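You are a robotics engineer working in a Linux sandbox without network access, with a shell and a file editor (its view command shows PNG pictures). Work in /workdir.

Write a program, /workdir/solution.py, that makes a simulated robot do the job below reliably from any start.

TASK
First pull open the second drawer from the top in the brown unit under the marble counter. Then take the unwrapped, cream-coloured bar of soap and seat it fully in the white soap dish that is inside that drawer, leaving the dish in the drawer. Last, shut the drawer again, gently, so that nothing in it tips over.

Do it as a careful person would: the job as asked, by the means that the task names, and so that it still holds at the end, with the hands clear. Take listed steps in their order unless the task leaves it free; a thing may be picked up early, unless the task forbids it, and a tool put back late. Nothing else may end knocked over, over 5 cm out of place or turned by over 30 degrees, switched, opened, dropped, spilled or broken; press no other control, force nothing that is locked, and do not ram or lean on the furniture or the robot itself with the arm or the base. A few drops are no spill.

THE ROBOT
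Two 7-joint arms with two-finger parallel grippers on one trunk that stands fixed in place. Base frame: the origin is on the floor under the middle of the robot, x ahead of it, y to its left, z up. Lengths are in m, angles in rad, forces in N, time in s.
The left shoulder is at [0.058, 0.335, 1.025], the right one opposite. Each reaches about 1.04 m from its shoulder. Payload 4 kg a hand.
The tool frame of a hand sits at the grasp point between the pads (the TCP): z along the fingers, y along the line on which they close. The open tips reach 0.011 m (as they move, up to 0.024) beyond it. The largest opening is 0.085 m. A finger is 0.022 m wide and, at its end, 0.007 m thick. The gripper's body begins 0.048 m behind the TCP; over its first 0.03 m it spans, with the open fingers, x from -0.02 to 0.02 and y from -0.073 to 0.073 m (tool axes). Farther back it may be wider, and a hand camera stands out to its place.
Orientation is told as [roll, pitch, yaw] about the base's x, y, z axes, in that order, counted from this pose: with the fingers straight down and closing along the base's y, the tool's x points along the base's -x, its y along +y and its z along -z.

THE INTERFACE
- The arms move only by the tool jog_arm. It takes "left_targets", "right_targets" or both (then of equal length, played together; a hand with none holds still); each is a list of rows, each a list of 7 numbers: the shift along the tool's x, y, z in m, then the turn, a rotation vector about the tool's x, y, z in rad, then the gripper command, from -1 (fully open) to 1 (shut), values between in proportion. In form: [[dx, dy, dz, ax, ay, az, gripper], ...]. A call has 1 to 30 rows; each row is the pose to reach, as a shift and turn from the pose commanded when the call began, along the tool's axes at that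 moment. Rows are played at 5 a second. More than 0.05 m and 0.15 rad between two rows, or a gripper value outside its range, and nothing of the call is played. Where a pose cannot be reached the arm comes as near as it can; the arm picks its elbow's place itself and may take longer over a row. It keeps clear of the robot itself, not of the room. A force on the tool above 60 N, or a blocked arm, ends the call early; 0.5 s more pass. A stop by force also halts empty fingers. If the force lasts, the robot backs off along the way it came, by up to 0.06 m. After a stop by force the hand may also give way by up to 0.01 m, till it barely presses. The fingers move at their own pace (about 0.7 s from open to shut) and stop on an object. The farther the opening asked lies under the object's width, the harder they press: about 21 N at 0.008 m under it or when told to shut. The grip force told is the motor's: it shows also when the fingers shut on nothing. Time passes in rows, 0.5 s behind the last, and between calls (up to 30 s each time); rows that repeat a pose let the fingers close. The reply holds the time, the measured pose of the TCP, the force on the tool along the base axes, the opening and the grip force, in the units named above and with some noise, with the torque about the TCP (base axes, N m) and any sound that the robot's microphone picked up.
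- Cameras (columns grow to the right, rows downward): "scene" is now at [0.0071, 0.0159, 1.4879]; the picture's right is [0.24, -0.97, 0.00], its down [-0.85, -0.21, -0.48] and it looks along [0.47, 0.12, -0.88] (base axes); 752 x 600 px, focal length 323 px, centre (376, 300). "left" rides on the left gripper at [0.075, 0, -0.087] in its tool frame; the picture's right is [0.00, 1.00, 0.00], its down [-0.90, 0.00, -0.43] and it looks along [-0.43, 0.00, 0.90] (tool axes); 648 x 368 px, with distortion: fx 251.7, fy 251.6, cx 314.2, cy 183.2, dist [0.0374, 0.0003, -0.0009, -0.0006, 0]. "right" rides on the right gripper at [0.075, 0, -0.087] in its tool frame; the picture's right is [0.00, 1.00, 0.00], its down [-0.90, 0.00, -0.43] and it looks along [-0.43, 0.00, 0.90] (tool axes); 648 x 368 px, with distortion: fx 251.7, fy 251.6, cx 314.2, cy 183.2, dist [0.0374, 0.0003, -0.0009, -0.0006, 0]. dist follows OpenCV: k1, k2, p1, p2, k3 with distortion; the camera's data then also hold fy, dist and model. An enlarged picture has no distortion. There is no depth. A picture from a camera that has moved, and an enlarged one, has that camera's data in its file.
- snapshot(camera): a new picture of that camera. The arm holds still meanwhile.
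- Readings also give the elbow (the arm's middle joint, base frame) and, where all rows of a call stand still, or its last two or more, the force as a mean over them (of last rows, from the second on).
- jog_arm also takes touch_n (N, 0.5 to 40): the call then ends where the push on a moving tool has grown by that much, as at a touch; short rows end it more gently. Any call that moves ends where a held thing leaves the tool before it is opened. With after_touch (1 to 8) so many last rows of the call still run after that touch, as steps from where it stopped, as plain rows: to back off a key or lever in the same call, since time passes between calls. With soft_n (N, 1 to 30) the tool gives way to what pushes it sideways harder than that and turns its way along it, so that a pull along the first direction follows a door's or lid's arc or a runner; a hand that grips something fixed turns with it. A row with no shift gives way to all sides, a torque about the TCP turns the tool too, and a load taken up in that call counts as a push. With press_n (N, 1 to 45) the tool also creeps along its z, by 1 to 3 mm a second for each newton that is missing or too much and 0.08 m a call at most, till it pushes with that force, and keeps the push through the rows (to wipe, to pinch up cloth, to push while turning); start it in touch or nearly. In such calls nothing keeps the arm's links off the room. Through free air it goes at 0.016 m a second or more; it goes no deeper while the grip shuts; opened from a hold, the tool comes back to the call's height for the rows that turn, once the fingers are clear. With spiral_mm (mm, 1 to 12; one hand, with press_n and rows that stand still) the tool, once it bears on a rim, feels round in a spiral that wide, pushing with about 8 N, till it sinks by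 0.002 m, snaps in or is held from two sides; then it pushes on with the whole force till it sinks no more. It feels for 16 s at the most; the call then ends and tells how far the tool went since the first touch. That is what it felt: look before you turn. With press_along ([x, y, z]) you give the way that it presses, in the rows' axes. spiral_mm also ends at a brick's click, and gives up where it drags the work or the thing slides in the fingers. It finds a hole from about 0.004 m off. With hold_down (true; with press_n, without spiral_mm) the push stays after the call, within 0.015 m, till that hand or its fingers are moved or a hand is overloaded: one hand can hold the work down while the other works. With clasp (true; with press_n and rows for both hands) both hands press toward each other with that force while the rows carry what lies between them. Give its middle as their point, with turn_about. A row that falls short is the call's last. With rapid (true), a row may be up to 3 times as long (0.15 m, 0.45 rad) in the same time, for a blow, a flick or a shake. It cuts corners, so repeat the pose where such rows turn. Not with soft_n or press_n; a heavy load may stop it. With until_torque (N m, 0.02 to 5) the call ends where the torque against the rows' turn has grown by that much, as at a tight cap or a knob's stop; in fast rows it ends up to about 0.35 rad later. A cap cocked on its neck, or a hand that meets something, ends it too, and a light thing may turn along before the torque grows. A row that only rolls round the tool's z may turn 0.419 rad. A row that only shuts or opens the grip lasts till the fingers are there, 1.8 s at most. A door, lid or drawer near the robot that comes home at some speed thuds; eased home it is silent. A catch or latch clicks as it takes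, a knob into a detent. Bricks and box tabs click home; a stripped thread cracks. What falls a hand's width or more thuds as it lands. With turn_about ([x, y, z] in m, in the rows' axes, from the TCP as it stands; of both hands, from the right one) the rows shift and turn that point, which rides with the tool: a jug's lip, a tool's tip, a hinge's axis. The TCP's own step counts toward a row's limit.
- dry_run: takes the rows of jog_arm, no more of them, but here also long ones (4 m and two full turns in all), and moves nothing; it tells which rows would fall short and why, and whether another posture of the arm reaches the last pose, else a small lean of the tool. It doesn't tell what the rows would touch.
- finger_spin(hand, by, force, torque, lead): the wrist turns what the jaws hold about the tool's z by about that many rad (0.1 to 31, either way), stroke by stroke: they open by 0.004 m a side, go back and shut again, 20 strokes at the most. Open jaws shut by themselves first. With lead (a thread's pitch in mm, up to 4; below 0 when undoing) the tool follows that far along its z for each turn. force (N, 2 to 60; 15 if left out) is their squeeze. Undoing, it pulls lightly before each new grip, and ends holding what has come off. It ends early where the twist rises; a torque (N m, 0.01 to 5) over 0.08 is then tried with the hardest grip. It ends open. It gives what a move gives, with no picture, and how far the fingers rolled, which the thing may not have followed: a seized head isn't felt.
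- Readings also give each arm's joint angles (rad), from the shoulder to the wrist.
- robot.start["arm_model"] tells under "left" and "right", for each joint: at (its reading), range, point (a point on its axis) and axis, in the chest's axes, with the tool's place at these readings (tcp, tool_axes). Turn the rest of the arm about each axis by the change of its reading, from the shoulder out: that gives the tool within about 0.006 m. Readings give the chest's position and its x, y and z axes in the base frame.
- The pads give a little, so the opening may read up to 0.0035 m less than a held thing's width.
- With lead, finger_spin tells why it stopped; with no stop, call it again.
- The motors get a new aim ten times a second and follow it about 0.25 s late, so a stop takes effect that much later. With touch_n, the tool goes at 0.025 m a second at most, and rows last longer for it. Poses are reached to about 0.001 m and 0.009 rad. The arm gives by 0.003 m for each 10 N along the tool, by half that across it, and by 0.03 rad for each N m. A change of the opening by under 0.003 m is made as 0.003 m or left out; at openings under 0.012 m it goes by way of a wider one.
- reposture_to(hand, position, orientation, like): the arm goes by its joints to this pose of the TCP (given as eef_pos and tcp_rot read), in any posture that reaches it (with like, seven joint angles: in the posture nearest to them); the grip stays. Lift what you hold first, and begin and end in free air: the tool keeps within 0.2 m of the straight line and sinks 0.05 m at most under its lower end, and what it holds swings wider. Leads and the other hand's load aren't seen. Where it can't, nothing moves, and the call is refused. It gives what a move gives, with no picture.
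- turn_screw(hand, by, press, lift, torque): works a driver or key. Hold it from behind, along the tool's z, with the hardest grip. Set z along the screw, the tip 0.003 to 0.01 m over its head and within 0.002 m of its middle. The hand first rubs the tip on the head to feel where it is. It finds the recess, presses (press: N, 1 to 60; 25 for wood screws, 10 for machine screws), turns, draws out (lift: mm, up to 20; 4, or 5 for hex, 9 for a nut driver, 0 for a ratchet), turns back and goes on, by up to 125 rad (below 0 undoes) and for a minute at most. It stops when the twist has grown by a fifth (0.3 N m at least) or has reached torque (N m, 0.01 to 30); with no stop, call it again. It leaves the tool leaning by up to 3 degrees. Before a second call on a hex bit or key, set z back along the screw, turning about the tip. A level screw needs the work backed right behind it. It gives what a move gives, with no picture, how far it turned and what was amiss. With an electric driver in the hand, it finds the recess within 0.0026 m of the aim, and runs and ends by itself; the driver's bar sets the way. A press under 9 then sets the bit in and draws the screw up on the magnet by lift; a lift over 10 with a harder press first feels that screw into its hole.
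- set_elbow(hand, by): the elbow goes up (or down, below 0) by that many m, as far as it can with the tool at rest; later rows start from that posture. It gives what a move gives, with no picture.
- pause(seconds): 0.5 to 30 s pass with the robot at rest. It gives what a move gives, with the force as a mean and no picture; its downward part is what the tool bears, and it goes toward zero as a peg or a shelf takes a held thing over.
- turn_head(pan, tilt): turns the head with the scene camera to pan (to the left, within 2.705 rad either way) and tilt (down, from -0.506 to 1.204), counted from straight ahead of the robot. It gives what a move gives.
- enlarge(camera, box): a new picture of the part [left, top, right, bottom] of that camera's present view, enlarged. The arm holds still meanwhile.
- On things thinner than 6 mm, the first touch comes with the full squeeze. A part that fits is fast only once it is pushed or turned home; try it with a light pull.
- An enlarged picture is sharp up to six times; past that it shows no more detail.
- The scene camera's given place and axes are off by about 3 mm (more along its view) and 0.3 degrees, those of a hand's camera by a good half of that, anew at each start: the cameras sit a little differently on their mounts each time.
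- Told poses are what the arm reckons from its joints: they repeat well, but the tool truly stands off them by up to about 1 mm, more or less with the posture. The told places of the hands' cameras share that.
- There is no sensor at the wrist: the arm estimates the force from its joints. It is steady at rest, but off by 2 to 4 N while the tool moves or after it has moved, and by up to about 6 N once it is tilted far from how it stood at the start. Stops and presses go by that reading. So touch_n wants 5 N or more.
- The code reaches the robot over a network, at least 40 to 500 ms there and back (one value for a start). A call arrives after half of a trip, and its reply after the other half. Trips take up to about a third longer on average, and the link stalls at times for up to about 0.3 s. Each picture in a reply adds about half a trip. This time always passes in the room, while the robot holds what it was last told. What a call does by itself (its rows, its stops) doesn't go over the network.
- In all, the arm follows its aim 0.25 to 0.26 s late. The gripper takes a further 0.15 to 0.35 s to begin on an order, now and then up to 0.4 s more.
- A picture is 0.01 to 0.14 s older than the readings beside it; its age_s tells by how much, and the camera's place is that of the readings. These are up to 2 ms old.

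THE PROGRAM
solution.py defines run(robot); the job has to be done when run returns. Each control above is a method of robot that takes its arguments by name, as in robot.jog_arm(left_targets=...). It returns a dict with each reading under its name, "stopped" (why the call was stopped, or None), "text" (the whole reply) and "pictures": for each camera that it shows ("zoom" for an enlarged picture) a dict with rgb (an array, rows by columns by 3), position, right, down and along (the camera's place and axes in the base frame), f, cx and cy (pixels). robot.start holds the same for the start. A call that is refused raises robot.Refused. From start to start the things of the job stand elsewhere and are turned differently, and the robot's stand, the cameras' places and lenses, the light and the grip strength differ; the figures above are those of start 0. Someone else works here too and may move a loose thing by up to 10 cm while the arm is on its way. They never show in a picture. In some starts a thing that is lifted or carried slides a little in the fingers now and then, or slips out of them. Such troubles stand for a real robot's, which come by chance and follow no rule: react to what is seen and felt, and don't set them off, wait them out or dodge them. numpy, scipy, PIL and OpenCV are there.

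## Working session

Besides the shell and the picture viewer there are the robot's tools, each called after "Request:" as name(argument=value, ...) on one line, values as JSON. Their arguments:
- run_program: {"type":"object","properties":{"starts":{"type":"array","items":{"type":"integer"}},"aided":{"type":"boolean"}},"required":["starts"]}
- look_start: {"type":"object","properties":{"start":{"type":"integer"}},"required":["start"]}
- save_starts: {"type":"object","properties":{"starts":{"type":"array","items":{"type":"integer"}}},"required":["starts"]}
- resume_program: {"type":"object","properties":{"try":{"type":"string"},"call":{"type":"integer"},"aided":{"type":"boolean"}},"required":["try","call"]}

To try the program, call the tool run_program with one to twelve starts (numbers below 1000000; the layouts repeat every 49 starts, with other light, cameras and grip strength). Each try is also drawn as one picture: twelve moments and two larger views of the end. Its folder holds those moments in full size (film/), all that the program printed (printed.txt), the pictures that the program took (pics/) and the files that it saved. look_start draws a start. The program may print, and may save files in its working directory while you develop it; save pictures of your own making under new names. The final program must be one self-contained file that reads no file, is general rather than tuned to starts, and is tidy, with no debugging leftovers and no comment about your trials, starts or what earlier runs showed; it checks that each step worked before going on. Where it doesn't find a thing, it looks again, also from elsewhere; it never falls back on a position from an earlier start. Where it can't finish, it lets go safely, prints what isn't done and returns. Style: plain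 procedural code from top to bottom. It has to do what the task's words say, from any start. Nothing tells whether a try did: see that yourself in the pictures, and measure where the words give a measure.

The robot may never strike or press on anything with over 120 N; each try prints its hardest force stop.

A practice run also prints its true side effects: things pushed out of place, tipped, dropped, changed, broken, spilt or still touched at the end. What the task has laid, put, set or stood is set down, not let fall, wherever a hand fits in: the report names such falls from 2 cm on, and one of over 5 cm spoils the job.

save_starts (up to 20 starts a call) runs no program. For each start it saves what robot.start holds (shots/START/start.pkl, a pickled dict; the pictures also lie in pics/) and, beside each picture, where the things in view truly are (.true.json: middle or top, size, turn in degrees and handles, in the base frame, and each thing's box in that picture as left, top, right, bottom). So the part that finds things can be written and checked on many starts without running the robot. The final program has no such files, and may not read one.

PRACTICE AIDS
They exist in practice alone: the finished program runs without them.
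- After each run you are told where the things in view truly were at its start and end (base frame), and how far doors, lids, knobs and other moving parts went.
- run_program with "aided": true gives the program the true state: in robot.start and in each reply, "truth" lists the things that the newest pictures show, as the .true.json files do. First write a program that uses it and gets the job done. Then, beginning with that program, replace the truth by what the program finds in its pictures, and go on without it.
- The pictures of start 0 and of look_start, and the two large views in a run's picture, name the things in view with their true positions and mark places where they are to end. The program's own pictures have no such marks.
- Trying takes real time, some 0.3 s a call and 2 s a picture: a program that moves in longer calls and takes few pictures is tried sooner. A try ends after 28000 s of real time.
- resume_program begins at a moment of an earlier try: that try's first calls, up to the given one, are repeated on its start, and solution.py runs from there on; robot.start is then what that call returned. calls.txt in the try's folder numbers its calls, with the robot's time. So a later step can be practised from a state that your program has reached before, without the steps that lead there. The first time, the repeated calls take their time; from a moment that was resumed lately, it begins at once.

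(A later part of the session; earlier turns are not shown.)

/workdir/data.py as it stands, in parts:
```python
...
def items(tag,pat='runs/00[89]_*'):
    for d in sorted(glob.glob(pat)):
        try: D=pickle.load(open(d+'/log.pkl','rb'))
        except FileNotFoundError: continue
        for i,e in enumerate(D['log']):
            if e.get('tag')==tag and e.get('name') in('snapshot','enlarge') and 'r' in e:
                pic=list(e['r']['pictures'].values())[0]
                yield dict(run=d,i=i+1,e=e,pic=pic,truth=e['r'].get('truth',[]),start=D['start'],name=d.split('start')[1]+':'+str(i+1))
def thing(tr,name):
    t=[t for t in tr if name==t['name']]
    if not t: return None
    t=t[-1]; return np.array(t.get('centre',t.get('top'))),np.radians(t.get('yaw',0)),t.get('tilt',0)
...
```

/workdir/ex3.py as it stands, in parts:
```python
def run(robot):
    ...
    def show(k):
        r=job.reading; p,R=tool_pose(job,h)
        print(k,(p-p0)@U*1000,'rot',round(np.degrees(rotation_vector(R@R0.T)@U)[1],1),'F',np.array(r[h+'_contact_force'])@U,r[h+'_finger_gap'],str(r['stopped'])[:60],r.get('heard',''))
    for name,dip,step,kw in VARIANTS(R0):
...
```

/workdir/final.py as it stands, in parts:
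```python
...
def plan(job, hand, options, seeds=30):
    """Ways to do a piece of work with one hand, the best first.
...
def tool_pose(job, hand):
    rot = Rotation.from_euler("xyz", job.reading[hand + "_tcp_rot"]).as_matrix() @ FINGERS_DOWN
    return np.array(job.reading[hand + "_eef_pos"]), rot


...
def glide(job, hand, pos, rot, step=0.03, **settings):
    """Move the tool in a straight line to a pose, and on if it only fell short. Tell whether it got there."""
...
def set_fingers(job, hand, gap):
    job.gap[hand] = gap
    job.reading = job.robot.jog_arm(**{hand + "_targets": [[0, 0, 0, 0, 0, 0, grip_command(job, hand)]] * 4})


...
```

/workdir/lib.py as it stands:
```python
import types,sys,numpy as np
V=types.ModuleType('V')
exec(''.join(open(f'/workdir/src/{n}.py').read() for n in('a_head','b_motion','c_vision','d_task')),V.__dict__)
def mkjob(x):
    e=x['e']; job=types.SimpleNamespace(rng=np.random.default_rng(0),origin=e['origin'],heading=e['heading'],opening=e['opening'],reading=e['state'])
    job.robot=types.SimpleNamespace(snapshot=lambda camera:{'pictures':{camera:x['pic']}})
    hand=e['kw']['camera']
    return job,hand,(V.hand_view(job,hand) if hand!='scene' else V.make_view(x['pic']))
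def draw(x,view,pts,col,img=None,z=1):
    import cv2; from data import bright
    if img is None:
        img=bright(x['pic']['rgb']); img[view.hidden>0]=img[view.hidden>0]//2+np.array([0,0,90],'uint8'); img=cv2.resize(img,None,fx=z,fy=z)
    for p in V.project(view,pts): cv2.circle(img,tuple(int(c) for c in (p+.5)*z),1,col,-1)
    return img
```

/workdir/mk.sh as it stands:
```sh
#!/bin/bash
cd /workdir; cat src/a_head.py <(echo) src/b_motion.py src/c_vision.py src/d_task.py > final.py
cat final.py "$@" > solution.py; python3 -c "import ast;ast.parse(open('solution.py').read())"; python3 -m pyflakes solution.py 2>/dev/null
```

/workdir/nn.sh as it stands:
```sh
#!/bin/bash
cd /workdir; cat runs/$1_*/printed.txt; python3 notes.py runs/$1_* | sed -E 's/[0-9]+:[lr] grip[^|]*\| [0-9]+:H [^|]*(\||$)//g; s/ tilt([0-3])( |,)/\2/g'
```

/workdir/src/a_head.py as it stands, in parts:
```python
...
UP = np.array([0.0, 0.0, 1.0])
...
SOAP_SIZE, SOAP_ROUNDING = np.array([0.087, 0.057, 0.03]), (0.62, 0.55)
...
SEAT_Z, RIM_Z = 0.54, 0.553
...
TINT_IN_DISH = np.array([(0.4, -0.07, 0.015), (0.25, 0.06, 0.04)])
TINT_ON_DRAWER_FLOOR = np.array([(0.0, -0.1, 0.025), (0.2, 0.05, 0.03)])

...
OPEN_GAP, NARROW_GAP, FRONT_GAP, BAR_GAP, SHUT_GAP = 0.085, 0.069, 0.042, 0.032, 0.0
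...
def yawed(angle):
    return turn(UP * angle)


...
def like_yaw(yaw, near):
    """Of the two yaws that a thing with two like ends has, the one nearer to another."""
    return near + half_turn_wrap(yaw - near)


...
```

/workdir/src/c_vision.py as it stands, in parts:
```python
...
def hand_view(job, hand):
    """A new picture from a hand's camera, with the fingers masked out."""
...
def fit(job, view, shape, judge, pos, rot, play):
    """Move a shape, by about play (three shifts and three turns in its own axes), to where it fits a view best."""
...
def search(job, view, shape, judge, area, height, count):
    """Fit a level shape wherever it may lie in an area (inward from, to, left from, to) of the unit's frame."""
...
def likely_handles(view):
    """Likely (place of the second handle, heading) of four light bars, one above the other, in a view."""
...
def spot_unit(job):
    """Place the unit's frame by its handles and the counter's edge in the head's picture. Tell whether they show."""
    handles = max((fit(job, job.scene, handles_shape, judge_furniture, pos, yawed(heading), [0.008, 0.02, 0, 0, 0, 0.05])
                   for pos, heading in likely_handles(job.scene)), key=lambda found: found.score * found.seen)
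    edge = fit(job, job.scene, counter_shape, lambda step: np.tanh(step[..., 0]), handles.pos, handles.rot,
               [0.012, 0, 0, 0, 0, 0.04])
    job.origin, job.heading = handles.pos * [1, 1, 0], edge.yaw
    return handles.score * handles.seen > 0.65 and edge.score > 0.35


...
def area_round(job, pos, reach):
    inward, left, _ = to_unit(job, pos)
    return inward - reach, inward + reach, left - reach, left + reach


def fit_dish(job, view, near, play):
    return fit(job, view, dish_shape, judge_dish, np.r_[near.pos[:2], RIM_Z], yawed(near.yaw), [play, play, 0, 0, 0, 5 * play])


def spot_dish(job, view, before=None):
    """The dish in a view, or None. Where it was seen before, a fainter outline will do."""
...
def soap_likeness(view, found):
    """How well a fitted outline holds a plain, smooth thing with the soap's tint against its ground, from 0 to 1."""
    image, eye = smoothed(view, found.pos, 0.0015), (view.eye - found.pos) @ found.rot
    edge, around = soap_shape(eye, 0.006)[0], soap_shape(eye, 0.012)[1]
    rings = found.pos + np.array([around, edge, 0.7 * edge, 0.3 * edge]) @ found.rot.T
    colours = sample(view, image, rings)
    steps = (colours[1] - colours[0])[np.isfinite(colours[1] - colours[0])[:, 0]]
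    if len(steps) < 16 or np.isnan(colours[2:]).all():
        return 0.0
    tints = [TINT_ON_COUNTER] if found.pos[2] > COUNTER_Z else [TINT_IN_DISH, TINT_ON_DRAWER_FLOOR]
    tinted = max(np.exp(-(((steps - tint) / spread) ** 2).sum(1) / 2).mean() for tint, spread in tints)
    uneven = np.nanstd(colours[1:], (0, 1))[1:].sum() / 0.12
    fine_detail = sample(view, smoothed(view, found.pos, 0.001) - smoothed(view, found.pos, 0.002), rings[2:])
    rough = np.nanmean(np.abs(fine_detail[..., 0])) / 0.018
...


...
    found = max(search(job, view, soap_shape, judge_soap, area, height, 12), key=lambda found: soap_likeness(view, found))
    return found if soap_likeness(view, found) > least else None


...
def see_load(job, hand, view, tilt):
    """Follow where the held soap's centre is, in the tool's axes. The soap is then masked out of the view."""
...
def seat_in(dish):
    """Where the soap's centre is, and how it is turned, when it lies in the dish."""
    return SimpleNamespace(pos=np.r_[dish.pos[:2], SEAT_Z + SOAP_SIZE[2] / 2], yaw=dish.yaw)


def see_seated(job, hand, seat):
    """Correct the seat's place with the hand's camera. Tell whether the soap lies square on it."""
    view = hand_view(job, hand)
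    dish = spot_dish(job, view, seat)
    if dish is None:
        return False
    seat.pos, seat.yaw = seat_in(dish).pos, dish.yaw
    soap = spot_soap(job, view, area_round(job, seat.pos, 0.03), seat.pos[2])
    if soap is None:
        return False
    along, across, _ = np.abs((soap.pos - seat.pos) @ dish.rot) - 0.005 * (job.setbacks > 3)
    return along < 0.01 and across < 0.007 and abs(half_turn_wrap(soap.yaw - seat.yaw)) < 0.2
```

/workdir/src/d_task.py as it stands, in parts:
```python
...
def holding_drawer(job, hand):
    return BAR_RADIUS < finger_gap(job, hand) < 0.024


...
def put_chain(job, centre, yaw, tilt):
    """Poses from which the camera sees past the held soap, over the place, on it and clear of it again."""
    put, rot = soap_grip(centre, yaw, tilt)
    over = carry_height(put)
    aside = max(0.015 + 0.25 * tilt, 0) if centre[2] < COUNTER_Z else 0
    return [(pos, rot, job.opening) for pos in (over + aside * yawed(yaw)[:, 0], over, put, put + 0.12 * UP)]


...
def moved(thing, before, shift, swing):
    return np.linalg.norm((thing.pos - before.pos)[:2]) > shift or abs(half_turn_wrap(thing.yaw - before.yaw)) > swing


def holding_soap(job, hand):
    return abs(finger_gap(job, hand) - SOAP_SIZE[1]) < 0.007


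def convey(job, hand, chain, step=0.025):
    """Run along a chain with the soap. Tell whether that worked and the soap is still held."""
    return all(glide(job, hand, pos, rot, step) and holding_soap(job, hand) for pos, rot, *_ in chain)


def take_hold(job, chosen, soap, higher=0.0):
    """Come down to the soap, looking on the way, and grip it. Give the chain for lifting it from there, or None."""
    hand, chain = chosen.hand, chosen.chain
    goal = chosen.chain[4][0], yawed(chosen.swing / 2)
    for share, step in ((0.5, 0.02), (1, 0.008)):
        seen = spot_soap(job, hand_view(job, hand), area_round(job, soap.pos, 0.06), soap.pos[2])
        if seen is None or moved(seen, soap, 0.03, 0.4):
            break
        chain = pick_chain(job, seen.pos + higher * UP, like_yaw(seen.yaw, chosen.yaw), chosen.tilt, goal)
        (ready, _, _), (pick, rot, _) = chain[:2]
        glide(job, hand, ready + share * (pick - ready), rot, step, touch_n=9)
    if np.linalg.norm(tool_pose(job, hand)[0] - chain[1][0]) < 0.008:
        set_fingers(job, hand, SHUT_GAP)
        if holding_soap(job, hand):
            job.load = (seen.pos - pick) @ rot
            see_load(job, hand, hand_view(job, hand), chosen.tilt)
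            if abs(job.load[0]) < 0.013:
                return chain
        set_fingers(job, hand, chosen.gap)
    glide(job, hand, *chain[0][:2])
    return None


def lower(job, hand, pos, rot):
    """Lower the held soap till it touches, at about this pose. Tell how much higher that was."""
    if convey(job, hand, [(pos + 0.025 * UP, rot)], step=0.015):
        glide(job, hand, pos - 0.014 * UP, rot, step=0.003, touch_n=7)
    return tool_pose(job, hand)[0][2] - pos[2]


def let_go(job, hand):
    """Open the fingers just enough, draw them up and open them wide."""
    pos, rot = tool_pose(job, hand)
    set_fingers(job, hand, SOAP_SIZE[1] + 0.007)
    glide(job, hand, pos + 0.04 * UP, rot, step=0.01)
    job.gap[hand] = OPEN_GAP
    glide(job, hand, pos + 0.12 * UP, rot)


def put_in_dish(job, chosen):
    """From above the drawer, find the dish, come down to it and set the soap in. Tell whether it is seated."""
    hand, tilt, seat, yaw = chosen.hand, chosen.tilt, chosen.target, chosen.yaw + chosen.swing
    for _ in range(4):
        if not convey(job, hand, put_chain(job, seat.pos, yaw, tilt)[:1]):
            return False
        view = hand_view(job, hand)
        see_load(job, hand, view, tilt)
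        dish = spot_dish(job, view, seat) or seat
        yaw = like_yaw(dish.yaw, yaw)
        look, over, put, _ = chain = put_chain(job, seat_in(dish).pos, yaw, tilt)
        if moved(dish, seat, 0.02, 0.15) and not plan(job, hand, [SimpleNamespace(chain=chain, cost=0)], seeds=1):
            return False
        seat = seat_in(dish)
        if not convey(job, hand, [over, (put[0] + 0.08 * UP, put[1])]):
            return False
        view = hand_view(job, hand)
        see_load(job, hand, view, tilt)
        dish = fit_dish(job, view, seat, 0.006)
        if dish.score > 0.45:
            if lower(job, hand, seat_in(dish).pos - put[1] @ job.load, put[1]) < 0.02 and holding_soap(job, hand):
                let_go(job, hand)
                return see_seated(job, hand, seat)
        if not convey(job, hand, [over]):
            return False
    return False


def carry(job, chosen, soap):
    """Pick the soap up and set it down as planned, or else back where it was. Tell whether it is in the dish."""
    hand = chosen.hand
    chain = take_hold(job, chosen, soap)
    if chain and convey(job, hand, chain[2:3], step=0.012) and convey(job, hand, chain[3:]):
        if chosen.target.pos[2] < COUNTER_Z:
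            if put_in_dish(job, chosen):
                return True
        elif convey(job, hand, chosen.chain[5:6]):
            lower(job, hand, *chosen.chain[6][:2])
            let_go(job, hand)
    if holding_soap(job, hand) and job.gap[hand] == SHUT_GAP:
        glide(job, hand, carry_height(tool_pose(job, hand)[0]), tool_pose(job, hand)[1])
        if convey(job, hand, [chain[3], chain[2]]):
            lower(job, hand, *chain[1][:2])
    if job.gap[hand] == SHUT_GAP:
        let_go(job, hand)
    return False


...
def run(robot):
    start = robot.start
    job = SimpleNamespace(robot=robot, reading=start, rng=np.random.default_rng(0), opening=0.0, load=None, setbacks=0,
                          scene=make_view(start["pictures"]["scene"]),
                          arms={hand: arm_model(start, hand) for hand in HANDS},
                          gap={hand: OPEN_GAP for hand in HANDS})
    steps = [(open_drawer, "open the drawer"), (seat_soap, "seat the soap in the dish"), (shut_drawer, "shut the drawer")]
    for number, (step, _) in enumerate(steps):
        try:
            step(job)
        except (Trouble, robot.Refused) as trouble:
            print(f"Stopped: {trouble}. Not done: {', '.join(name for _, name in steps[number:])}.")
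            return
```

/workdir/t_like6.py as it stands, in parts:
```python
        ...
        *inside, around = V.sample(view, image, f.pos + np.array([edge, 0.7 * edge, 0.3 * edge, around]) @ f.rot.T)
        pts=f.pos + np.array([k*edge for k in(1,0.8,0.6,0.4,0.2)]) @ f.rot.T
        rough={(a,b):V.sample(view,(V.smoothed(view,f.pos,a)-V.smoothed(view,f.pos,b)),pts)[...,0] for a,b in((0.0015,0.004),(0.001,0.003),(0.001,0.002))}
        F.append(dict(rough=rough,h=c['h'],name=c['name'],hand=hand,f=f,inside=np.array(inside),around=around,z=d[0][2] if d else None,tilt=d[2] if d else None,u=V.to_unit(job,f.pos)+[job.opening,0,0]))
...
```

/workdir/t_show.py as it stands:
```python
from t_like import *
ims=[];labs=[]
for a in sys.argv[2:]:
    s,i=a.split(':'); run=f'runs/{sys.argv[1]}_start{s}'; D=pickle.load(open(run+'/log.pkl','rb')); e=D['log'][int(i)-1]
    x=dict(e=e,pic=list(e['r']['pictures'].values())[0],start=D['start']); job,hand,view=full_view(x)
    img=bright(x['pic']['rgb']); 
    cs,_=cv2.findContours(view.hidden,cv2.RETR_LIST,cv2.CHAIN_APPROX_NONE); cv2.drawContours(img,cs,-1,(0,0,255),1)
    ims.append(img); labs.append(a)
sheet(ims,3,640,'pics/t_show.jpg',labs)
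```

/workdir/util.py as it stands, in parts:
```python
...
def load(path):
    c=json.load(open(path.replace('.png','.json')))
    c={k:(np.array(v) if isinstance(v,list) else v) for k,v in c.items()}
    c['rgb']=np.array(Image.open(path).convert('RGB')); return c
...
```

```bash
cd /workdir; python3 showlog.py 76-85 runs/020_start30 | cut -c1-150;  python3 - <<'E'
import sys; sys.path.insert(0,'/workdir')
from t_like import *
D=pickle.load(open('runs/020_start30/log.pkl','rb'))
for i in(61,67,72,76,79,85,92):
    T=D['log'][i-1]['r']['truth']; print(i,thing(T,'soap dish'),thing(T,'bar of soap'))
E
python3 t_show.py 020 27:25 24:53 27:96 27:93 30:79 30:85 25:52 25:68 25:106
```

```text
== runs/020_start30 cpu max 4.1
76 snaps put_in_dish>put_in_dish>hand_view   
77 jog_a convey>glide>jog t146 l [0.548, -0.096, 0.809] F[0.4, 1.7, -0.5] g0.0543 o0.342   
78 jog_a convey>glide>jog t148 l [0.546, -0.097, 0.644] F[0.0, 0.9, 0.7] g0.0543 o0.342   
79 snaps put_in_dish>put_in_dish>hand_view   
80 jog_a convey>glide>jog t149 l [0.546, -0.095, 0.588] F[-0.4, -0.3, -0.5] g0.0543 o0.342   
81 jog_a lower>glide>jog t152 l [0.545, -0.096, 0.563] F[-1.1, 0.6, 1.6] g0.0543 o0.342  stopped in row 11 (left hand): the force on the tool changed 
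82 jog_a put_in_dish>let_go>set_fingers t154 l [0.545, -0.095, 0.562] F[-1.0, 0.3, -1.7] g0.0654 o0.342   
83 jog_a let_go>glide>jog t156 l [0.545, -0.095, 0.602] F[0.4, 0.0, -3.3] g0.0654 o0.342   
84 jog_a let_go>glide>jog t157 l [0.546, -0.096, 0.684] F[0.8, -0.1, -0.3] g0.0851 o0.342   
85 snaps put_in_dish>see_seated>hand_view   
61 (array([ 0.544, -0.097,  0.542]), np.float64(-2.303834612632515), 0) (array([ 0.45 , -0.024,  0.545]), np.float64(0.8552113334772214), 0)
67 (array([ 0.544, -0.097,  0.542]), np.float64(-2.303834612632515), 0) (array([ 0.45 , -0.024,  0.545]), np.float64(0.8552113334772214), 0)
72 (array([ 0.544, -0.097,  0.542]), np.float64(-2.303834612632515), 0) (array([ 0.45 , -0.025,  0.545]), np.float64(0.8377580409572782), 1)
76 (array([ 0.544, -0.097,  0.542]), np.float64(-2.303834612632515), 0) (array([ 0.558, -0.089,  0.8  ]), np.float64(0.8552113334772214), 1)
79 (array([ 0.544, -0.097,  0.542]), np.float64(-2.303834612632515), 0) (array([ 0.545, -0.097,  0.635]), np.float64(0.8726646259971648), 1)
85 (array([ 0.531, -0.085,  0.542]), np.float64(-2.251474735072685), 0) (array([ 0.546, -0.1  ,  0.56 ]), np.float64(0.8901179185171081), 19)
92 (array([ 0.531, -0.085,  0.542]), np.float64(-2.251474735072685), 0) (array([ 0.546, -0.1  ,  0.56 ]), np.float64(0.8901179185171081), 19)
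```

View /workdir/pics/t_show.jpg

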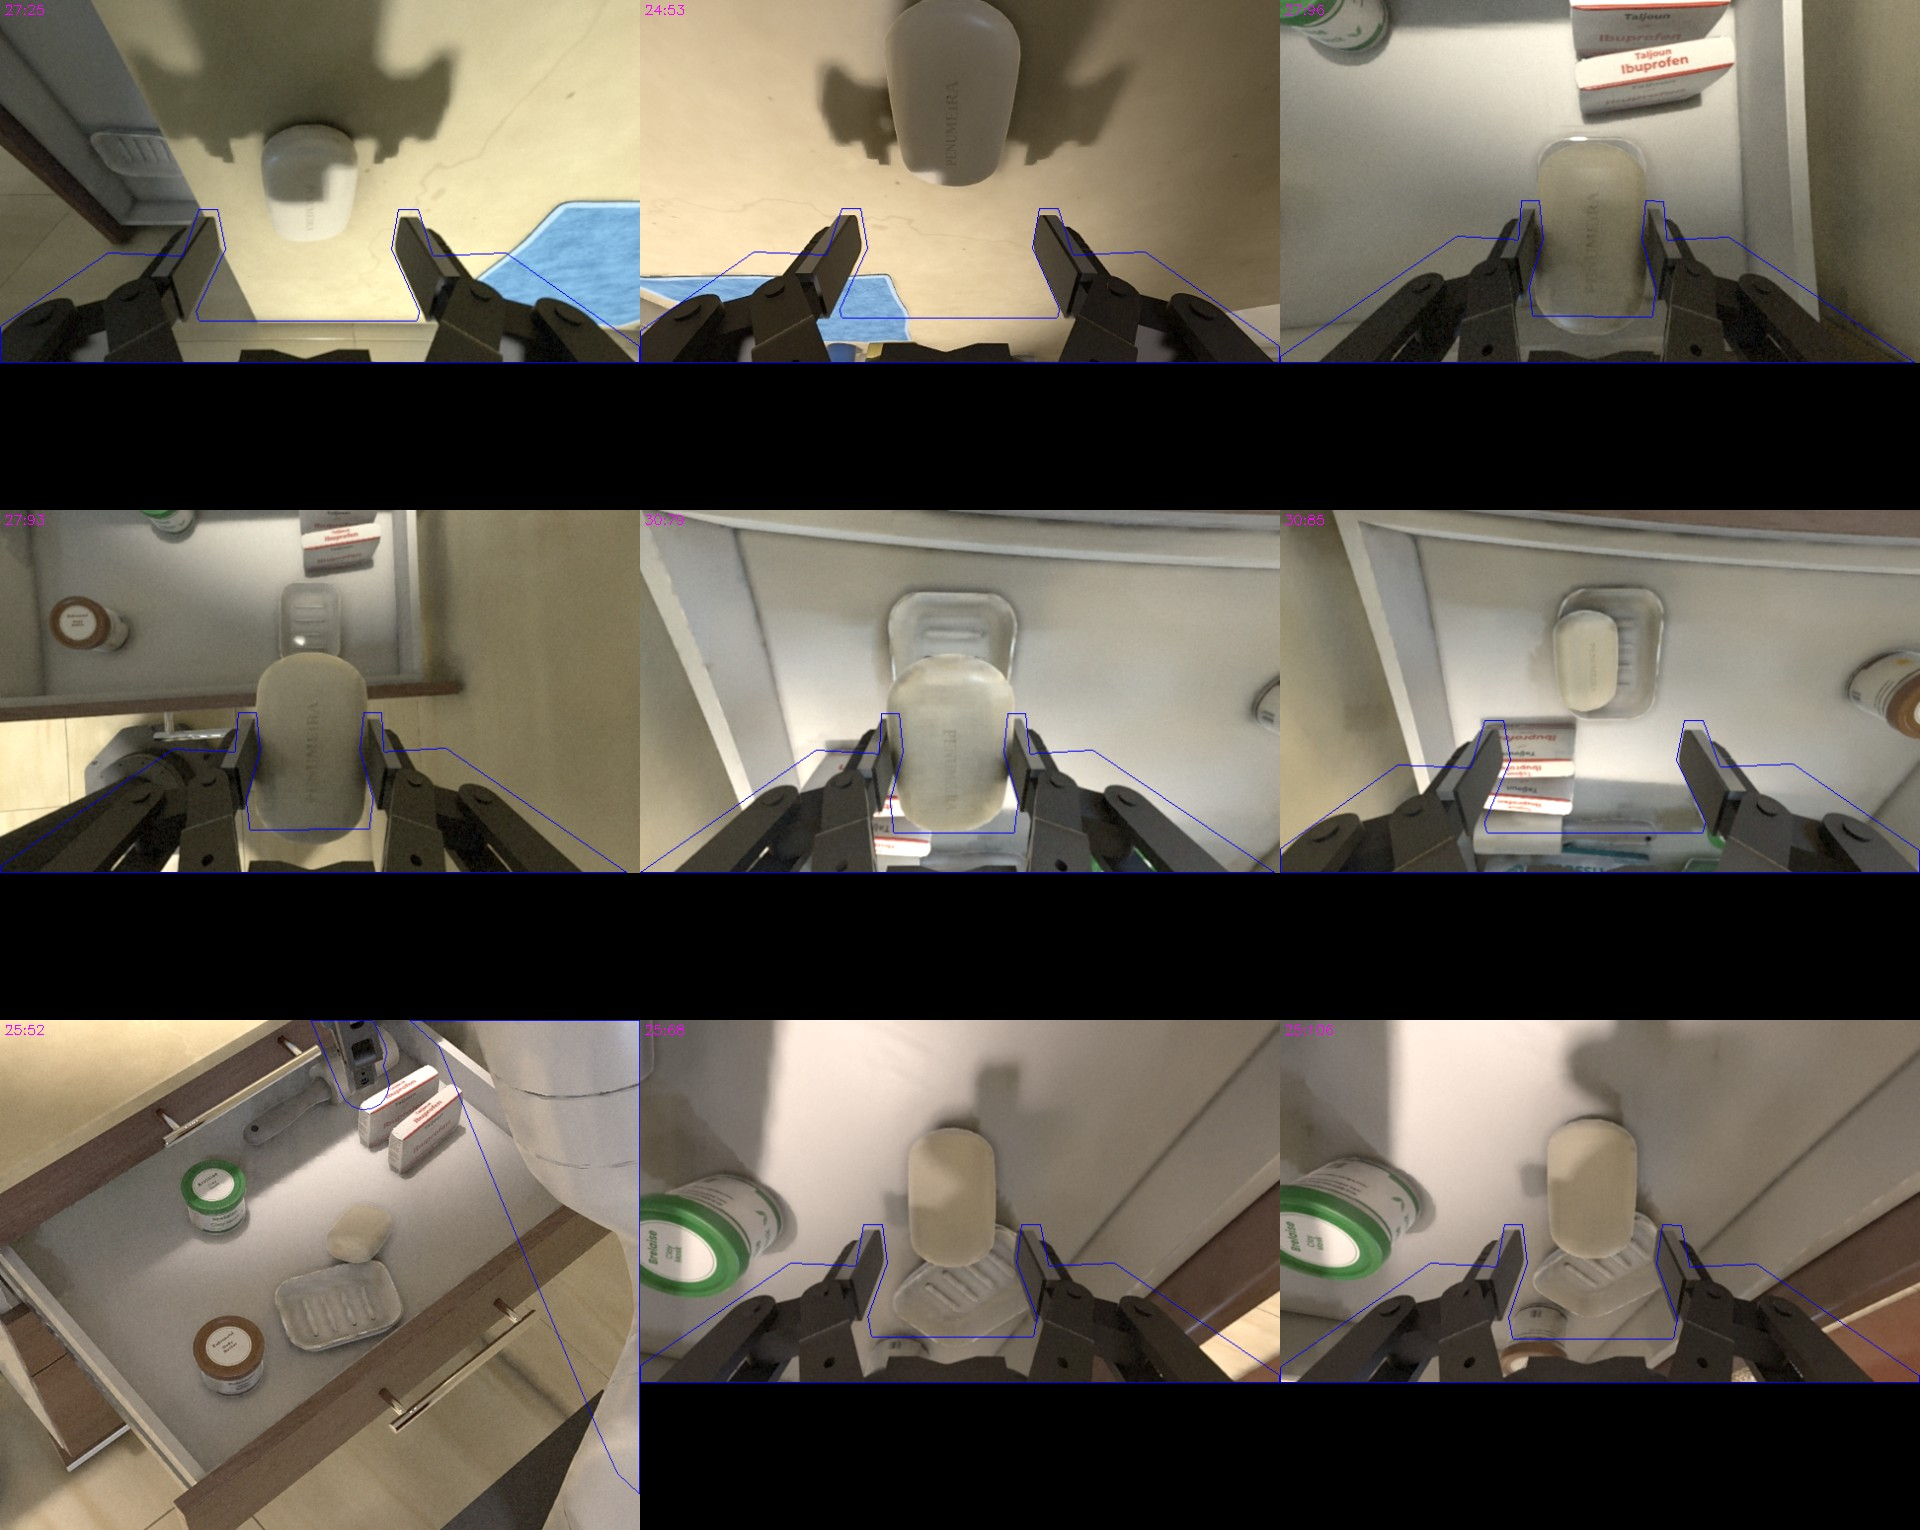

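```bash
cd /workdir; cat > t_rel.py <<'E'
from lib import *; from data import *
for pat in sys.argv[1:]:
 for run in sorted(glob.glob(f'runs/{pat}_*')):
  D=pickle.load(open(run+'/log.pkl','rb')); L=D['log']
  for i,e in enumerate(L):
    if 'let_go>set_fingers' in e['stack'] and 'put_in_dish' in e['stack']:
        h=[k for k in e['kw'] if 'targets' in k][0].split('_')[0]
        pre=[x for x in L[:i] if x['name']=='snapshot'][-1]['r']['truth']; post=[x for x in L[i:] if x['name']=='snapshot'][0]['r']['truth']
        a,b,s=thing(pre,'soap dish'),thing(post,'soap dish'),thing(post,'bar of soap')
        if a is None or b is None: continue
        R=V.yawed(a[1]); r=lambda k,n:L[i+k]['state'][h+'_'+n]
        print(run[5:].replace('_start',':'),'z%.4f'%r(0,'eef_pos')[2],'off%.1f'%(((np.array(r(0,'eef_pos'))-a[0])@R)[1]*1000),'gap %.1f>%.1f'%(r(-1,'finger_gap')*1000,r(0,'finger_gap')*1000),'g%.1f'%r(0,'grasp_force'),'Fz',[r(k,'contact_force')[2] for k in(-1,0,1)],'dish',((b[0]-a[0])@R*1000)[:2].round().astype(int).tolist(),'soap',((s[0]-b[0])@R*1000).round().astype(int).tolist())
E
python3 t_rel.py 017 018 019 020
```

```text
017:17 z0.5763 off0.0 gap 53.2>64.7 g0.0 Fz [-3.1, -2.8, -1.5] dish [0, 0] soap [-2, -1, 13]
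017:18 z0.5695 off0.6 gap 54.0>64.4 g0.0 Fz [0.1, 0.4, 0.6] dish [0, 0] soap [-3, 1, 13]
017:19 z0.5678 off-1.3 gap 54.1>64.3 g0.1 Fz [-0.1, -0.2, -0.3] dish [0, 0] soap [2, 0, 13]
017:2 z0.5697 off-0.0 gap 53.6>64.1 g0.0 Fz [1.1, 1.0, 0.2] dish [0, 0] soap [-1, 1, 13]
017:20 z0.5807 off3.4 gap 53.1>64.4 g0.1 Fz [1.0, 0.8, -0.4] dish [0, 0] soap [-2, 1, 13]
017:21 z0.5734 off-0.7 gap 53.2>64.7 g0.1 Fz [1.6, 0.3, 0.2] dish [0, 0] soap [-5, -2, 13]
017:22 z0.5693 off-1.8 gap 53.9>64.4 g0.1 Fz [0.8, 0.9, 0.2] dish [0, 0] soap [-1, -2, 13]
017:23 z0.5683 off0.1 gap 53.7>64.0 g0.0 Fz [-3.0, -2.4, -2.4] dish [0, 0] soap [-1, -1, 13]
017:3 z0.5693 off1.0 gap 53.9>64.4 g0.0 Fz [-1.7, -1.9, 0.0] dish [0, 0] soap [1, 0, 13]
017:6 z0.5741 off0.7 gap 53.6>64.0 g0.1 Fz [3.5, 3.4, 1.1] dish [0, 0] soap [-6, -1, 13]
017:8 z0.5700 off3.7 gap 53.5>64.1 g0.1 Fz [1.1, 0.8, 0.6] dish [0, 1] soap [0, 1, 13]
017:9 z0.5704 off-1.0 gap 53.9>64.4 g0.1 Fz [-0.1, -0.4, -0.9] dish [0, 0] soap [4, 0, 13]
018:20 z0.5691 off2.7 gap 53.1>63.7 g0.1 Fz [0.1, 0.7, -1.1] dish [0, 2] soap [-2, 1, 13]
018:21 z0.5637 off-1.0 gap 53.6>64.7 g0.2 Fz [1.1, 3.1, -1.1] dish [0, -1] soap [-1, -1, 13]
018:9 z0.5650 off-0.8 gap 53.6>64.4 g0.1 Fz [-1.0, 0.7, -0.9] dish [-1, -1] soap [3, 1, 13]
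019:28 z0.5612 off-1.1 gap 54.2>64.7 g0.1 Fz [0.7, -0.1, -0.1] dish [0, -1] soap [-1, 0, 13]
019:29 z0.5647 off-1.9 gap 59.7>64.7 g0.2 Fz [0.9, 0.1, 0.0] dish [-10, 14] soap [1, -9, 13]
019:29 z0.5642 off-2.6 gap 59.2>64.4 g0.3 Fz [1.3, 0.2, 0.6] dish [11, 13] soap [-1, -10, 13]
019:29 z0.5758 off0.2 gap 53.6>64.1 g0.0 Fz [0.6, 0.4, -1.4] dish [0, 0] soap [-12, 2, 13]
019:29 z0.5707 off-1.0 gap 53.6>64.1 g0.1 Fz [1.2, 0.6, -0.6] dish [0, 0] soap [7, 0, 13]
019:31 z0.5618 off3.2 gap 53.6>64.3 g0.0 Fz [1.4, -0.2, -4.0] dish [7, -14] soap [-3, 4, 13]
019:32 z0.5694 off-2.7 gap 54.5>64.4 g0.0 Fz [0.5, 0.6, -0.4] dish [0, -2] soap [1, -4, 13]
019:34 z0.5648 off-0.5 gap 54.0>64.4 g0.0 Fz [0.1, 2.2, -1.2] dish [-1, -1] soap [-1, -1, 13]
019:35 z0.5717 off-0.2 gap 54.0>64.5 g0.2 Fz [1.6, 1.4, 1.6] dish [0, 0] soap [-1, 2, 13]
020:25 z0.5668 off-1.4 gap 54.0>63.7 g0.1 Fz [1.2, -0.7, -2.2] dish [1, -2] soap [11, -3, 13]
020:30 z0.5617 off-0.2 gap 54.3>65.4 g0.0 Fz [1.6, -1.7, -3.3] dish [0, -18] soap [1, 21, 18]
020:33 z0.5707 off2.9 gap 53.6>64.0 g0.0 Fz [3.1, 2.1, 0.6] dish [0, 1] soap [-2, 2, 13]
020:34 z0.5645 off-1.0 gap 54.0>64.4 g0.0 Fz [-0.1, 0.5, -2.1] dish [0, -2] soap [-1, 0, 13]
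```

```bash
cd /workdir; python3 - <<'E'
p='src/d_task.py'; s=open(p).read()
old=s[s.index("def let_go("):s.index("def carry(job")]
new='''def let_go(job, hand):
    """Open the fingers so little that they don't wedge in the dish, draw them up past its rim, then open them wide."""
    pos, rot = tool_pose(job, hand)
    set_fingers(job, hand, SOAP_SIZE[1] + 0.003)
    glide(job, hand, pos + 0.016 * UP, rot, step=0.004)
    job.gap[hand] = OPEN_GAP
    glide(job, hand, pos + 0.12 * UP, rot, step=0.02)


def put_in_dish(job, chosen):
    """From above the drawer, find the dish, come down to it and set the soap in. Tell whether it is seated."""
    hand, tilt, seat, yaw = chosen.hand, chosen.tilt, chosen.target, chosen.yaw + chosen.swing
    for _ in range(4):
        if not convey(job, hand, put_chain(job, seat.pos, yaw, tilt)[:1]):
            return False
        view = hand_view(job, hand)
        see_load(job, hand, view, tilt)
        dish = spot_dish(job, view, seat) or seat
        yaw = like_yaw(dish.yaw, yaw)
        look, over, (put, rot, _), _ = chain = put_chain(job, seat_in(dish).pos, yaw, tilt)
        if moved(dish, seat, 0.02, 0.15) and not plan(job, hand, [SimpleNamespace(chain=chain, cost=0)], seeds=1):
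            return False
        seat = seat_in(dish)
        if not convey(job, hand, [over, (put + 0.08 * UP + 0.35 * (look[0] - over[0]), rot)]):
            return False
        view = hand_view(job, hand)
        see_load(job, hand, view, tilt)
        dish = fit_dish(job, view, seat, 0.006)
        put = seat_in(dish).pos - rot @ job.load
        if dish.score > 0.45 and convey(job, hand, [(put + 0.08 * UP, rot)]):
            if lower(job, hand, put, rot) < 0.02 and holding_soap(job, hand):
                let_go(job, hand)
                return see_seated(job, hand, seat)
        if not convey(job, hand, [over]):
            return False
    return False


'''
s=s.replace(old,new); open(p,'w').write(s)
E
time python3 t_like.py 'runs/020_start2[457]' 'runs/020_start30'; python3 - <<'E'
s=open('/workdir/t_like6.py').read()
s=s.replace("for k in(1,0.8,0.6,0.4,0.2)","for k in(0.7,0.3,0.5,0.85)").replace("((0.0015,0.004),(0.001,0.003),(0.001,0.002))","((0.001,0.002),)")
open('/workdir/t_like6.py','w').write(s)
E
python3 t_like6.py
```

```text
444
real	2m15.564s
user	2m15.087s
sys	0m0.506s
```

```bash
cd /workdir; cat > t_like9.py <<'E'
import pickle,numpy as np,warnings,collections; warnings.simplefilter('ignore')
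F=pickle.load(open('/workdir/dcands.pkl','rb'))
A=((0.4,-0.07,0.015),(0.25,0.06,0.04)); B=((0,-0.1,0.025),(0.2,0.05,0.03)); C=((0.17, 0.16, -0.035), (0.35, 0.07, 0.04))
def parts(c,q,r0,B=B):
    f=c['f']; d=c['inside'][0]-c['around']; seen=np.isfinite(d[:,0])
    if seen.sum()<16: return 0,0,0,0
    sd=np.nanstd(c['inside'].reshape(-1,3),0); u=(sd[1:].sum()/0.12)**2
    r=np.abs(c['rough'][(0.001,0.002)][:2]); r=np.nanmean(r) if q is None else np.nanpercentile(r,q)
    return f.score**2*f.seen,max(np.exp(-((((d[seen]-t)/s)**2).sum(1))/2).mean() for t,s in ([A,B] if c['h']<.7 else [C])),np.exp(-u/2),1/(1+(r/r0)**4)
def ev(*a,**k):
    P=collections.defaultdict(list)
    for c in F: P[c['name']].append((np.nan_to_num(np.prod(parts(c,*a,**k))),c))
    G=collections.defaultdict(lambda:([],[]))
    for n,l in P.items():
        if '019s24' in n: continue
        c0=l[0][1]; g,b=G[('s' if c0['hand']=='scene' else 'h')+('D' if c0['h']<.7 else 'C')]
        t=[(v,n,c) for v,c in l if c['f'].err<0.016 and c['f'].yerr<0.3 and c['f'].seen>0.9]
        if t: g.append(max(t,key=lambda x:x[0]))
        t=[(v,n,c) for v,c in l if c['f'].err>0.035]
        if t: b.append(max(t,key=lambda x:x[0]))
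    print(a,k)
    for key,(g,b) in G.items():
        g.sort(key=lambda x:x[0]); b.sort(key=lambda x:-x[0])
        print('  ',key,'T',' '.join(f'{v:.2f}({n[1:]}'+(' '+'/'.join(f'{p:.2f}'[1:] for p in parts(c,*a,**k)) if i<2 else '')+')' for i,(v,n,c) in enumerate(g[:4])),'med %.2f'%np.median([x[0] for x in g]),'F',' '.join(f'{v:.2f}({n[1:]})' for v,n,c in b[:2]))
if __name__=='__main__':
  ev(None,0.018); ev(50,0.014); ev(60,0.016); ev(50,0.014,B=((0,-0.11,0.03),(0.28,0.05,0.03)))
E
python3 t_like9.py
```

```text
(None, 0.018) {}
   sC T 0.21(09s26:34 .78/.33/.90/.91) 0.22(14s26:39 .77/.47/.90/.69) 0.22(14s26:41) 0.23(09s26:19) med 0.45 F 0.09(19s25:159) 0.09(19s25:162)
   hC T 0.02(20s24:53 .15/.20/.94/.88) 0.07(20s27:41 .66/.67/.89/.17) 0.07(20s27:33) 0.07(20s27:25) med 0.28 F 0.05(19s29:20) 0.04(09s22:22)
   hD T 0.04(20s25:130 .28/.18/.85/.97) 0.05(20s25:149 .29/.20/.86/.97) 0.07(20s25:147) 0.07(20s25:128) med 0.22 F 0.14(20s30:140) 0.13(20s30:183)
   sD T 0.03(20s25:72 .38/.19/.79/.55) 0.05(20s25:52 .35/.21/.83/.84) 0.05(20s25:90) 0.05(20s25:134) med 0.27 F 0.08(20s24:57) 0.08(19s25:106)
(50, 0.014) {}
   sC T 0.22(09s26:34 .78/.33/.90/.96) 0.23(09s26:19 .76/.34/.88/.00) 0.25(09s2:31) 0.28(14s26:19) med 0.45 F 0.09(19s25:159) 0.09(19s25:162)
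   hC T 0.03(20s24:53 .15/.20/.94/.99) 0.10(19s35:23 .29/.53/.66/.99) 0.17(20s27:33) 0.19(20s27:57) med 0.28 F 0.05(09s17:56) 0.05(19s29:20)
   hD T 0.04(20s25:130 .28/.18/.85/.98) 0.05(20s25:149 .29/.20/.86/.99) 0.07(20s25:147) 0.07(20s25:128) med 0.22 F 0.14(20s30:140) 0.12(20s30:183)
   sD T 0.05(20s25:72 .38/.19/.79/.84) 0.05(20s25:118 .34/.20/.85/.92) 0.06(20s25:134) 0.06(20s25:52) med 0.26 F 0.14(14s26:42) 0.12(14s26:40)
(60, 0.016) {}
   sC T 0.20(09s26:34 .78/.33/.90/.88) 0.23(09s26:19 .76/.34/.88/.99) 0.24(09s2:31) 0.28(14s26:19) med 0.45 F 0.09(19s25:159) 0.09(19s25:162)
   hC T 0.03(20s24:53 .15/.20/.94/.96) 0.08(20s27:33 .66/.66/.88/.21) 0.10(20s27:49) 0.10(20s27:41) med 0.28 F 0.05(19s29:20) 0.05(09s22:22)
   hD T 0.04(20s25:130 .28/.18/.85/.98) 0.05(20s25:149 .29/.20/.86/.98) 0.07(20s25:147) 0.07(20s25:128) med 0.22 F 0.14(20s30:140) 0.12(20s30:193)
   sD T 0.04(20s25:72 .38/.19/.79/.69) 0.05(20s25:118 .34/.20/.85/.88) 0.05(20s25:134) 0.06(20s25:52) med 0.25 F 0.10(14s26:40) 0.10(19s25:108)
(50, 0.014) {'B': ((0, -0.11, 0.03), (0.28, 0.05, 0.03))}
   sC T 0.22(09s26:34 .78/.33/.90/.96) 0.23(09s26:19 .76/.34/.88/.00) 0.25(09s2:31) 0.28(14s26:19) med 0.45 F 0.09(19s25:159) 0.09(19s25:162)
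   hC T 0.03(20s24:53 .15/.20/.94/.99) 0.10(19s35:23 .29/.53/.66/.99) 0.17(20s27:33) 0.19(20s27:57) med 0.28 F 0.05(09s17:56) 0.05(19s29:20)
   hD T 0.06(20s25:130 .28/.25/.85/.98) 0.07(20s25:149 .29/.27/.86/.99) 0.10(20s25:147) 0.10(20s25:128) med 0.24 F 0.14(20s30:140) 0.13(20s30:183)
   sD T 0.06(20s25:72 .38/.24/.79/.84) 0.08(20s25:118 .34/.30/.85/.92) 0.08(20s25:134) 0.08(20s25:52) med 0.26 F 0.13(14s26:42) 0.11(14s26:40)
```

```bash
cd /workdir; sed -i 's|1/(1+(r/r0)\*\*4)|fl+(1-fl)/(1+(r/r0)**4)|; s/def parts(c,q,r0,B=B)/def parts(c,q,r0,fl=0,B=B)/; s/seen>0.9/seen>0.8/' t_like9.py; python3 - <<'E'
from t_like9 import *
B2=((0,-0.11,0.03),(0.25,0.05,0.03))
ev(None,0.015,0.5,B=B2); ev(50,0.011,0.45,B=B2)
E
```

```text
(None, 0.015, 0.5) {'B': ((0, -0.11, 0.03), (0.25, 0.05, 0.03))}
   sC T 0.21(09s26:34 .78/.33/.90/.92) 0.23(09s26:19 .76/.34/.88/.99) 0.24(14s26:39) 0.25(14s26:41) med 0.45 F 0.09(19s25:159) 0.09(19s25:162)
   hC T 0.11(20s24:53 .49/.26/.88/.98) 0.18(09s2:35 .38/.58/.95/.89) 0.20(09s2:47) 0.21(08s0:22) med 0.28 F 0.05(19s29:20) 0.04(09s22:22)
   hD T 0.05(20s25:130 .28/.24/.85/.97) 0.06(20s25:149 .29/.25/.86/.97) 0.07(19s25:95) 0.08(19s25:71) med 0.23 F 0.14(20s30:140) 0.13(20s30:183)
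   sD T 0.05(20s25:72 .38/.22/.79/.68) 0.07(20s25:90 .40/.28/.82/.76) 0.07(20s25:52) 0.07(20s25:134) med 0.25 F 0.11(14s26:40) 0.11(14s26:42)
(50, 0.011, 0.45) {'B': ((0, -0.11, 0.03), (0.25, 0.05, 0.03))}
   sC T 0.21(09s26:34 .78/.33/.90/.94) 0.23(09s26:19 .76/.34/.88/.00) 0.24(09s2:31) 0.28(14s26:19) med 0.45 F 0.09(19s25:159) 0.09(19s25:162)
   hC T 0.11(20s24:53 .49/.26/.88/.99) 0.19(09s2:35 .38/.58/.95/.90) 0.20(09s2:47) 0.21(14s0:22) med 0.28 F 0.05(09s17:56) 0.05(19s29:20)
   hD T 0.05(20s25:130 .28/.24/.85/.98) 0.06(20s25:149 .29/.25/.86/.99) 0.09(20s25:147) 0.10(20s25:128) med 0.23 F 0.14(20s30:140) 0.13(20s30:183)
   sD T 0.06(20s25:72 .38/.22/.79/.82) 0.07(20s25:118 .34/.28/.85/.89) 0.07(20s25:114) 0.07(20s25:134) med 0.24 F 0.13(14s26:42) 0.12(14s26:40)
```

```bash
cd /workdir; python3 - <<'E'
p='src/c_vision.py'; s=open(p).read()
s=s.replace('''    rough = np.nanmean(np.abs(fine_detail[..., 0])) / 0.018
    return found.score ** 2 * found.seen * tinted * np.exp(-uneven ** 2 / 2) / (1 + rough ** 4)
''','''    smooth = 1 / (1 + (np.nanmean(np.abs(fine_detail[..., 0])) / 0.015) ** 4)
    return found.score ** 2 * found.seen * tinted * np.exp(-uneven ** 2 / 2) * (1 + smooth) / 2
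''')
s=s.replace('''def spot_soap(job, view, area, height, least=0.11):
    found = max(search(job, view, soap_shape, judge_soap, area, height, 12), key=lambda found: soap_likeness(view, found))
''','''def spot_soap(job, view, area, height, least):
    """The most soap-like thing in an area of a view, or None if its likeness is under the least that will do."""
    fits = search(job, view, soap_shape, judge_soap, area, height, 12)
    found = max(fits, key=lambda found: soap_likeness(view, found))
''')
s=s.replace("area_round(job, seat.pos, 0.03), seat.pos[2])","area_round(job, seat.pos, 0.03), seat.pos[2], least=0.11)")
s=s.replace('''    handles = max((fit(job, job.scene, handles_shape, judge_furniture, pos, yawed(heading), [0.008, 0.02, 0, 0, 0, 0.05])
                   for pos, heading in likely_handles(job.scene)), key=lambda found: found.score * found.seen)
''','''    fits = [fit(job, job.scene, handles_shape, judge_furniture, pos, yawed(heading), [0.008, 0.02, 0, 0, 0, 0.05])
            for pos, heading in likely_handles(job.scene)]
    handles = max(fits, key=lambda found: found.score * found.seen)
''')
s=s.replace('''    return fit(job, view, dish_shape, judge_dish, np.r_[near.pos[:2], RIM_Z], yawed(near.yaw), [play, play, 0, 0, 0, 5 * play])
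''','''    rim = np.r_[near.pos[:2], RIM_Z]
    return fit(job, view, dish_shape, judge_dish, rim, yawed(near.yaw), [play, play, 0, 0, 0, 5 * play])
''')
open(p,'w').write(s)
p='src/a_head.py'; s=open(p).read()
s=s.replace("[(0.0, -0.1, 0.025), (0.2, 0.05, 0.03)]","[(0.0, -0.11, 0.03), (0.25, 0.05, 0.03)]"); open(p,'w').write(s)
p='src/d_task.py'; s=open(p).read()
s=s.replace("area_round(job, soap.pos, 0.06), soap.pos[2])","area_round(job, soap.pos, 0.06), soap.pos[2], least=0.08)")
s=s.replace('''    steps = [(open_drawer, "open the drawer"), (seat_soap, "seat the soap in the dish"), (shut_drawer, "shut the drawer")]
''','''    steps = [(open_drawer, "open the drawer"), (seat_soap, "seat the soap in the dish"),
             (shut_drawer, "shut the drawer")]
''')
open(p,'w').write(s)
E
python3 mkfault.py 28=lowdrop:0:0.035 30=drop:0:0.09; ./mk.sh src/z_dev.py /tmp/x.py; awk 'length>120{print FILENAME": "FNR": "length}' final.py; for s in 28 29 35 34; do python3 notes.py runs/020_start$s | sed -E 's/[0-9]+:[lr] grip[^|]*\| [0-9]+:H [^|]*(\||$)//g; s/ tilt([0-3])( |,)/\2/g' | sed -E 's/.*(FAULT)/\1/' | cut -c1-900; echo; done
```

```text
FAULT lowdrop:0:0.035 | 61:hover s0.71 v0.44 e[0,0] 1d | 62:lower 28.3 | 67:dish s0.62 e[-3,-6] -1d | 68:soap none (in view) | 69:soap s0.83 e[-3,-5] 2d L0.33 | 72:l | 73:dish s0.52 e[5,1] -0d,soap s0.78 e[-1,1] -3d L0.29,seated False | 74:soap s0.75 e[1,-3] -7d L0.22 | 76:soap s0.74 e[0,4] 0d L0.24 | 79:load [1,0,18] true [0,-1,19] tilt11 | 82:lower 0.9 | 86:dish s0.56 e[2,1] 1d,soap s0.83 e[3,-1] 0d L0.21,seated True |  

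FAULT lowdrop:0:0 | 35:hover s0.74 v0.42 e[0,-2] 0d | 36:lower 29.7 | 41:dish s0.74 e[0,-4] 1d | 42:soap none (in view) | 43:soap s0.84 e[0,-5] 3d L0.35 | 46:l | 47:dish s0.78 e[-2,-1] -1d,soap s0.82 e[-3,-2] -5d L0.30,seated False | 48:soap s0.81 e[-3,-2] -6d L0.31 | 50:soap s0.79 e[0,-2] 1d L0.20 | 53:load [1,0,18] true [0,0,18] | 56:lower 0.8 | 60:dish s0.79 e[-2,-1] -1d,soap s0.85 e[-2,-4] 1d L0.21,seated True | 

FAULT lowdrop:-0.03:0.02 | 36:hover s0.85 v0.42 e[1,-1] 1d | 37:lower 32.9 | 42:dish s0.74 e[-1,-12] 1d | 43:soap none (in view) | 44:soap s0.75 e[-3,-12] 16d L0.25 | 47:l | 48:dish s0.64 e[0,2] 1d,soap s0.81 e[1,2] -3d L0.25,seated False | 49:soap s0.81 e[1,2] -2d L0.24 | 51:soap s0.71 e[2,2] 4d L0.21 | 54:load [-1,0,18] true [2,0,14] tilt17 | 57:lower -5.0 | 61:dish s0.76 e[1,3] 0d,soap s0.86 e[-1,0] 2d L0.26,seated True | 

FAULT dish:0.03:0.08:0.4 | 18:soap s0.88 e[0,-2] 0d L0.68 | 20:l | 21:soap s0.86 e[1,1] 2d L0.53 | 23:soap s0.86 e[0,1] -0d L0.50 | 26:load [0,0,8] true [0,0,9] | 30:load [3,0,8] true [1,1,10],dish s0.73 e[1,-1] -0d | 33:load [2,0,8] true [1,1,10],hover s0.80 v0.41 e[-1,-1] 1d | 35:lower 1.0 | 39:dish s0.71 e[0,-1] 0d,soap s0.80 e[-1,0] -0d L0.25,seated True | 
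```

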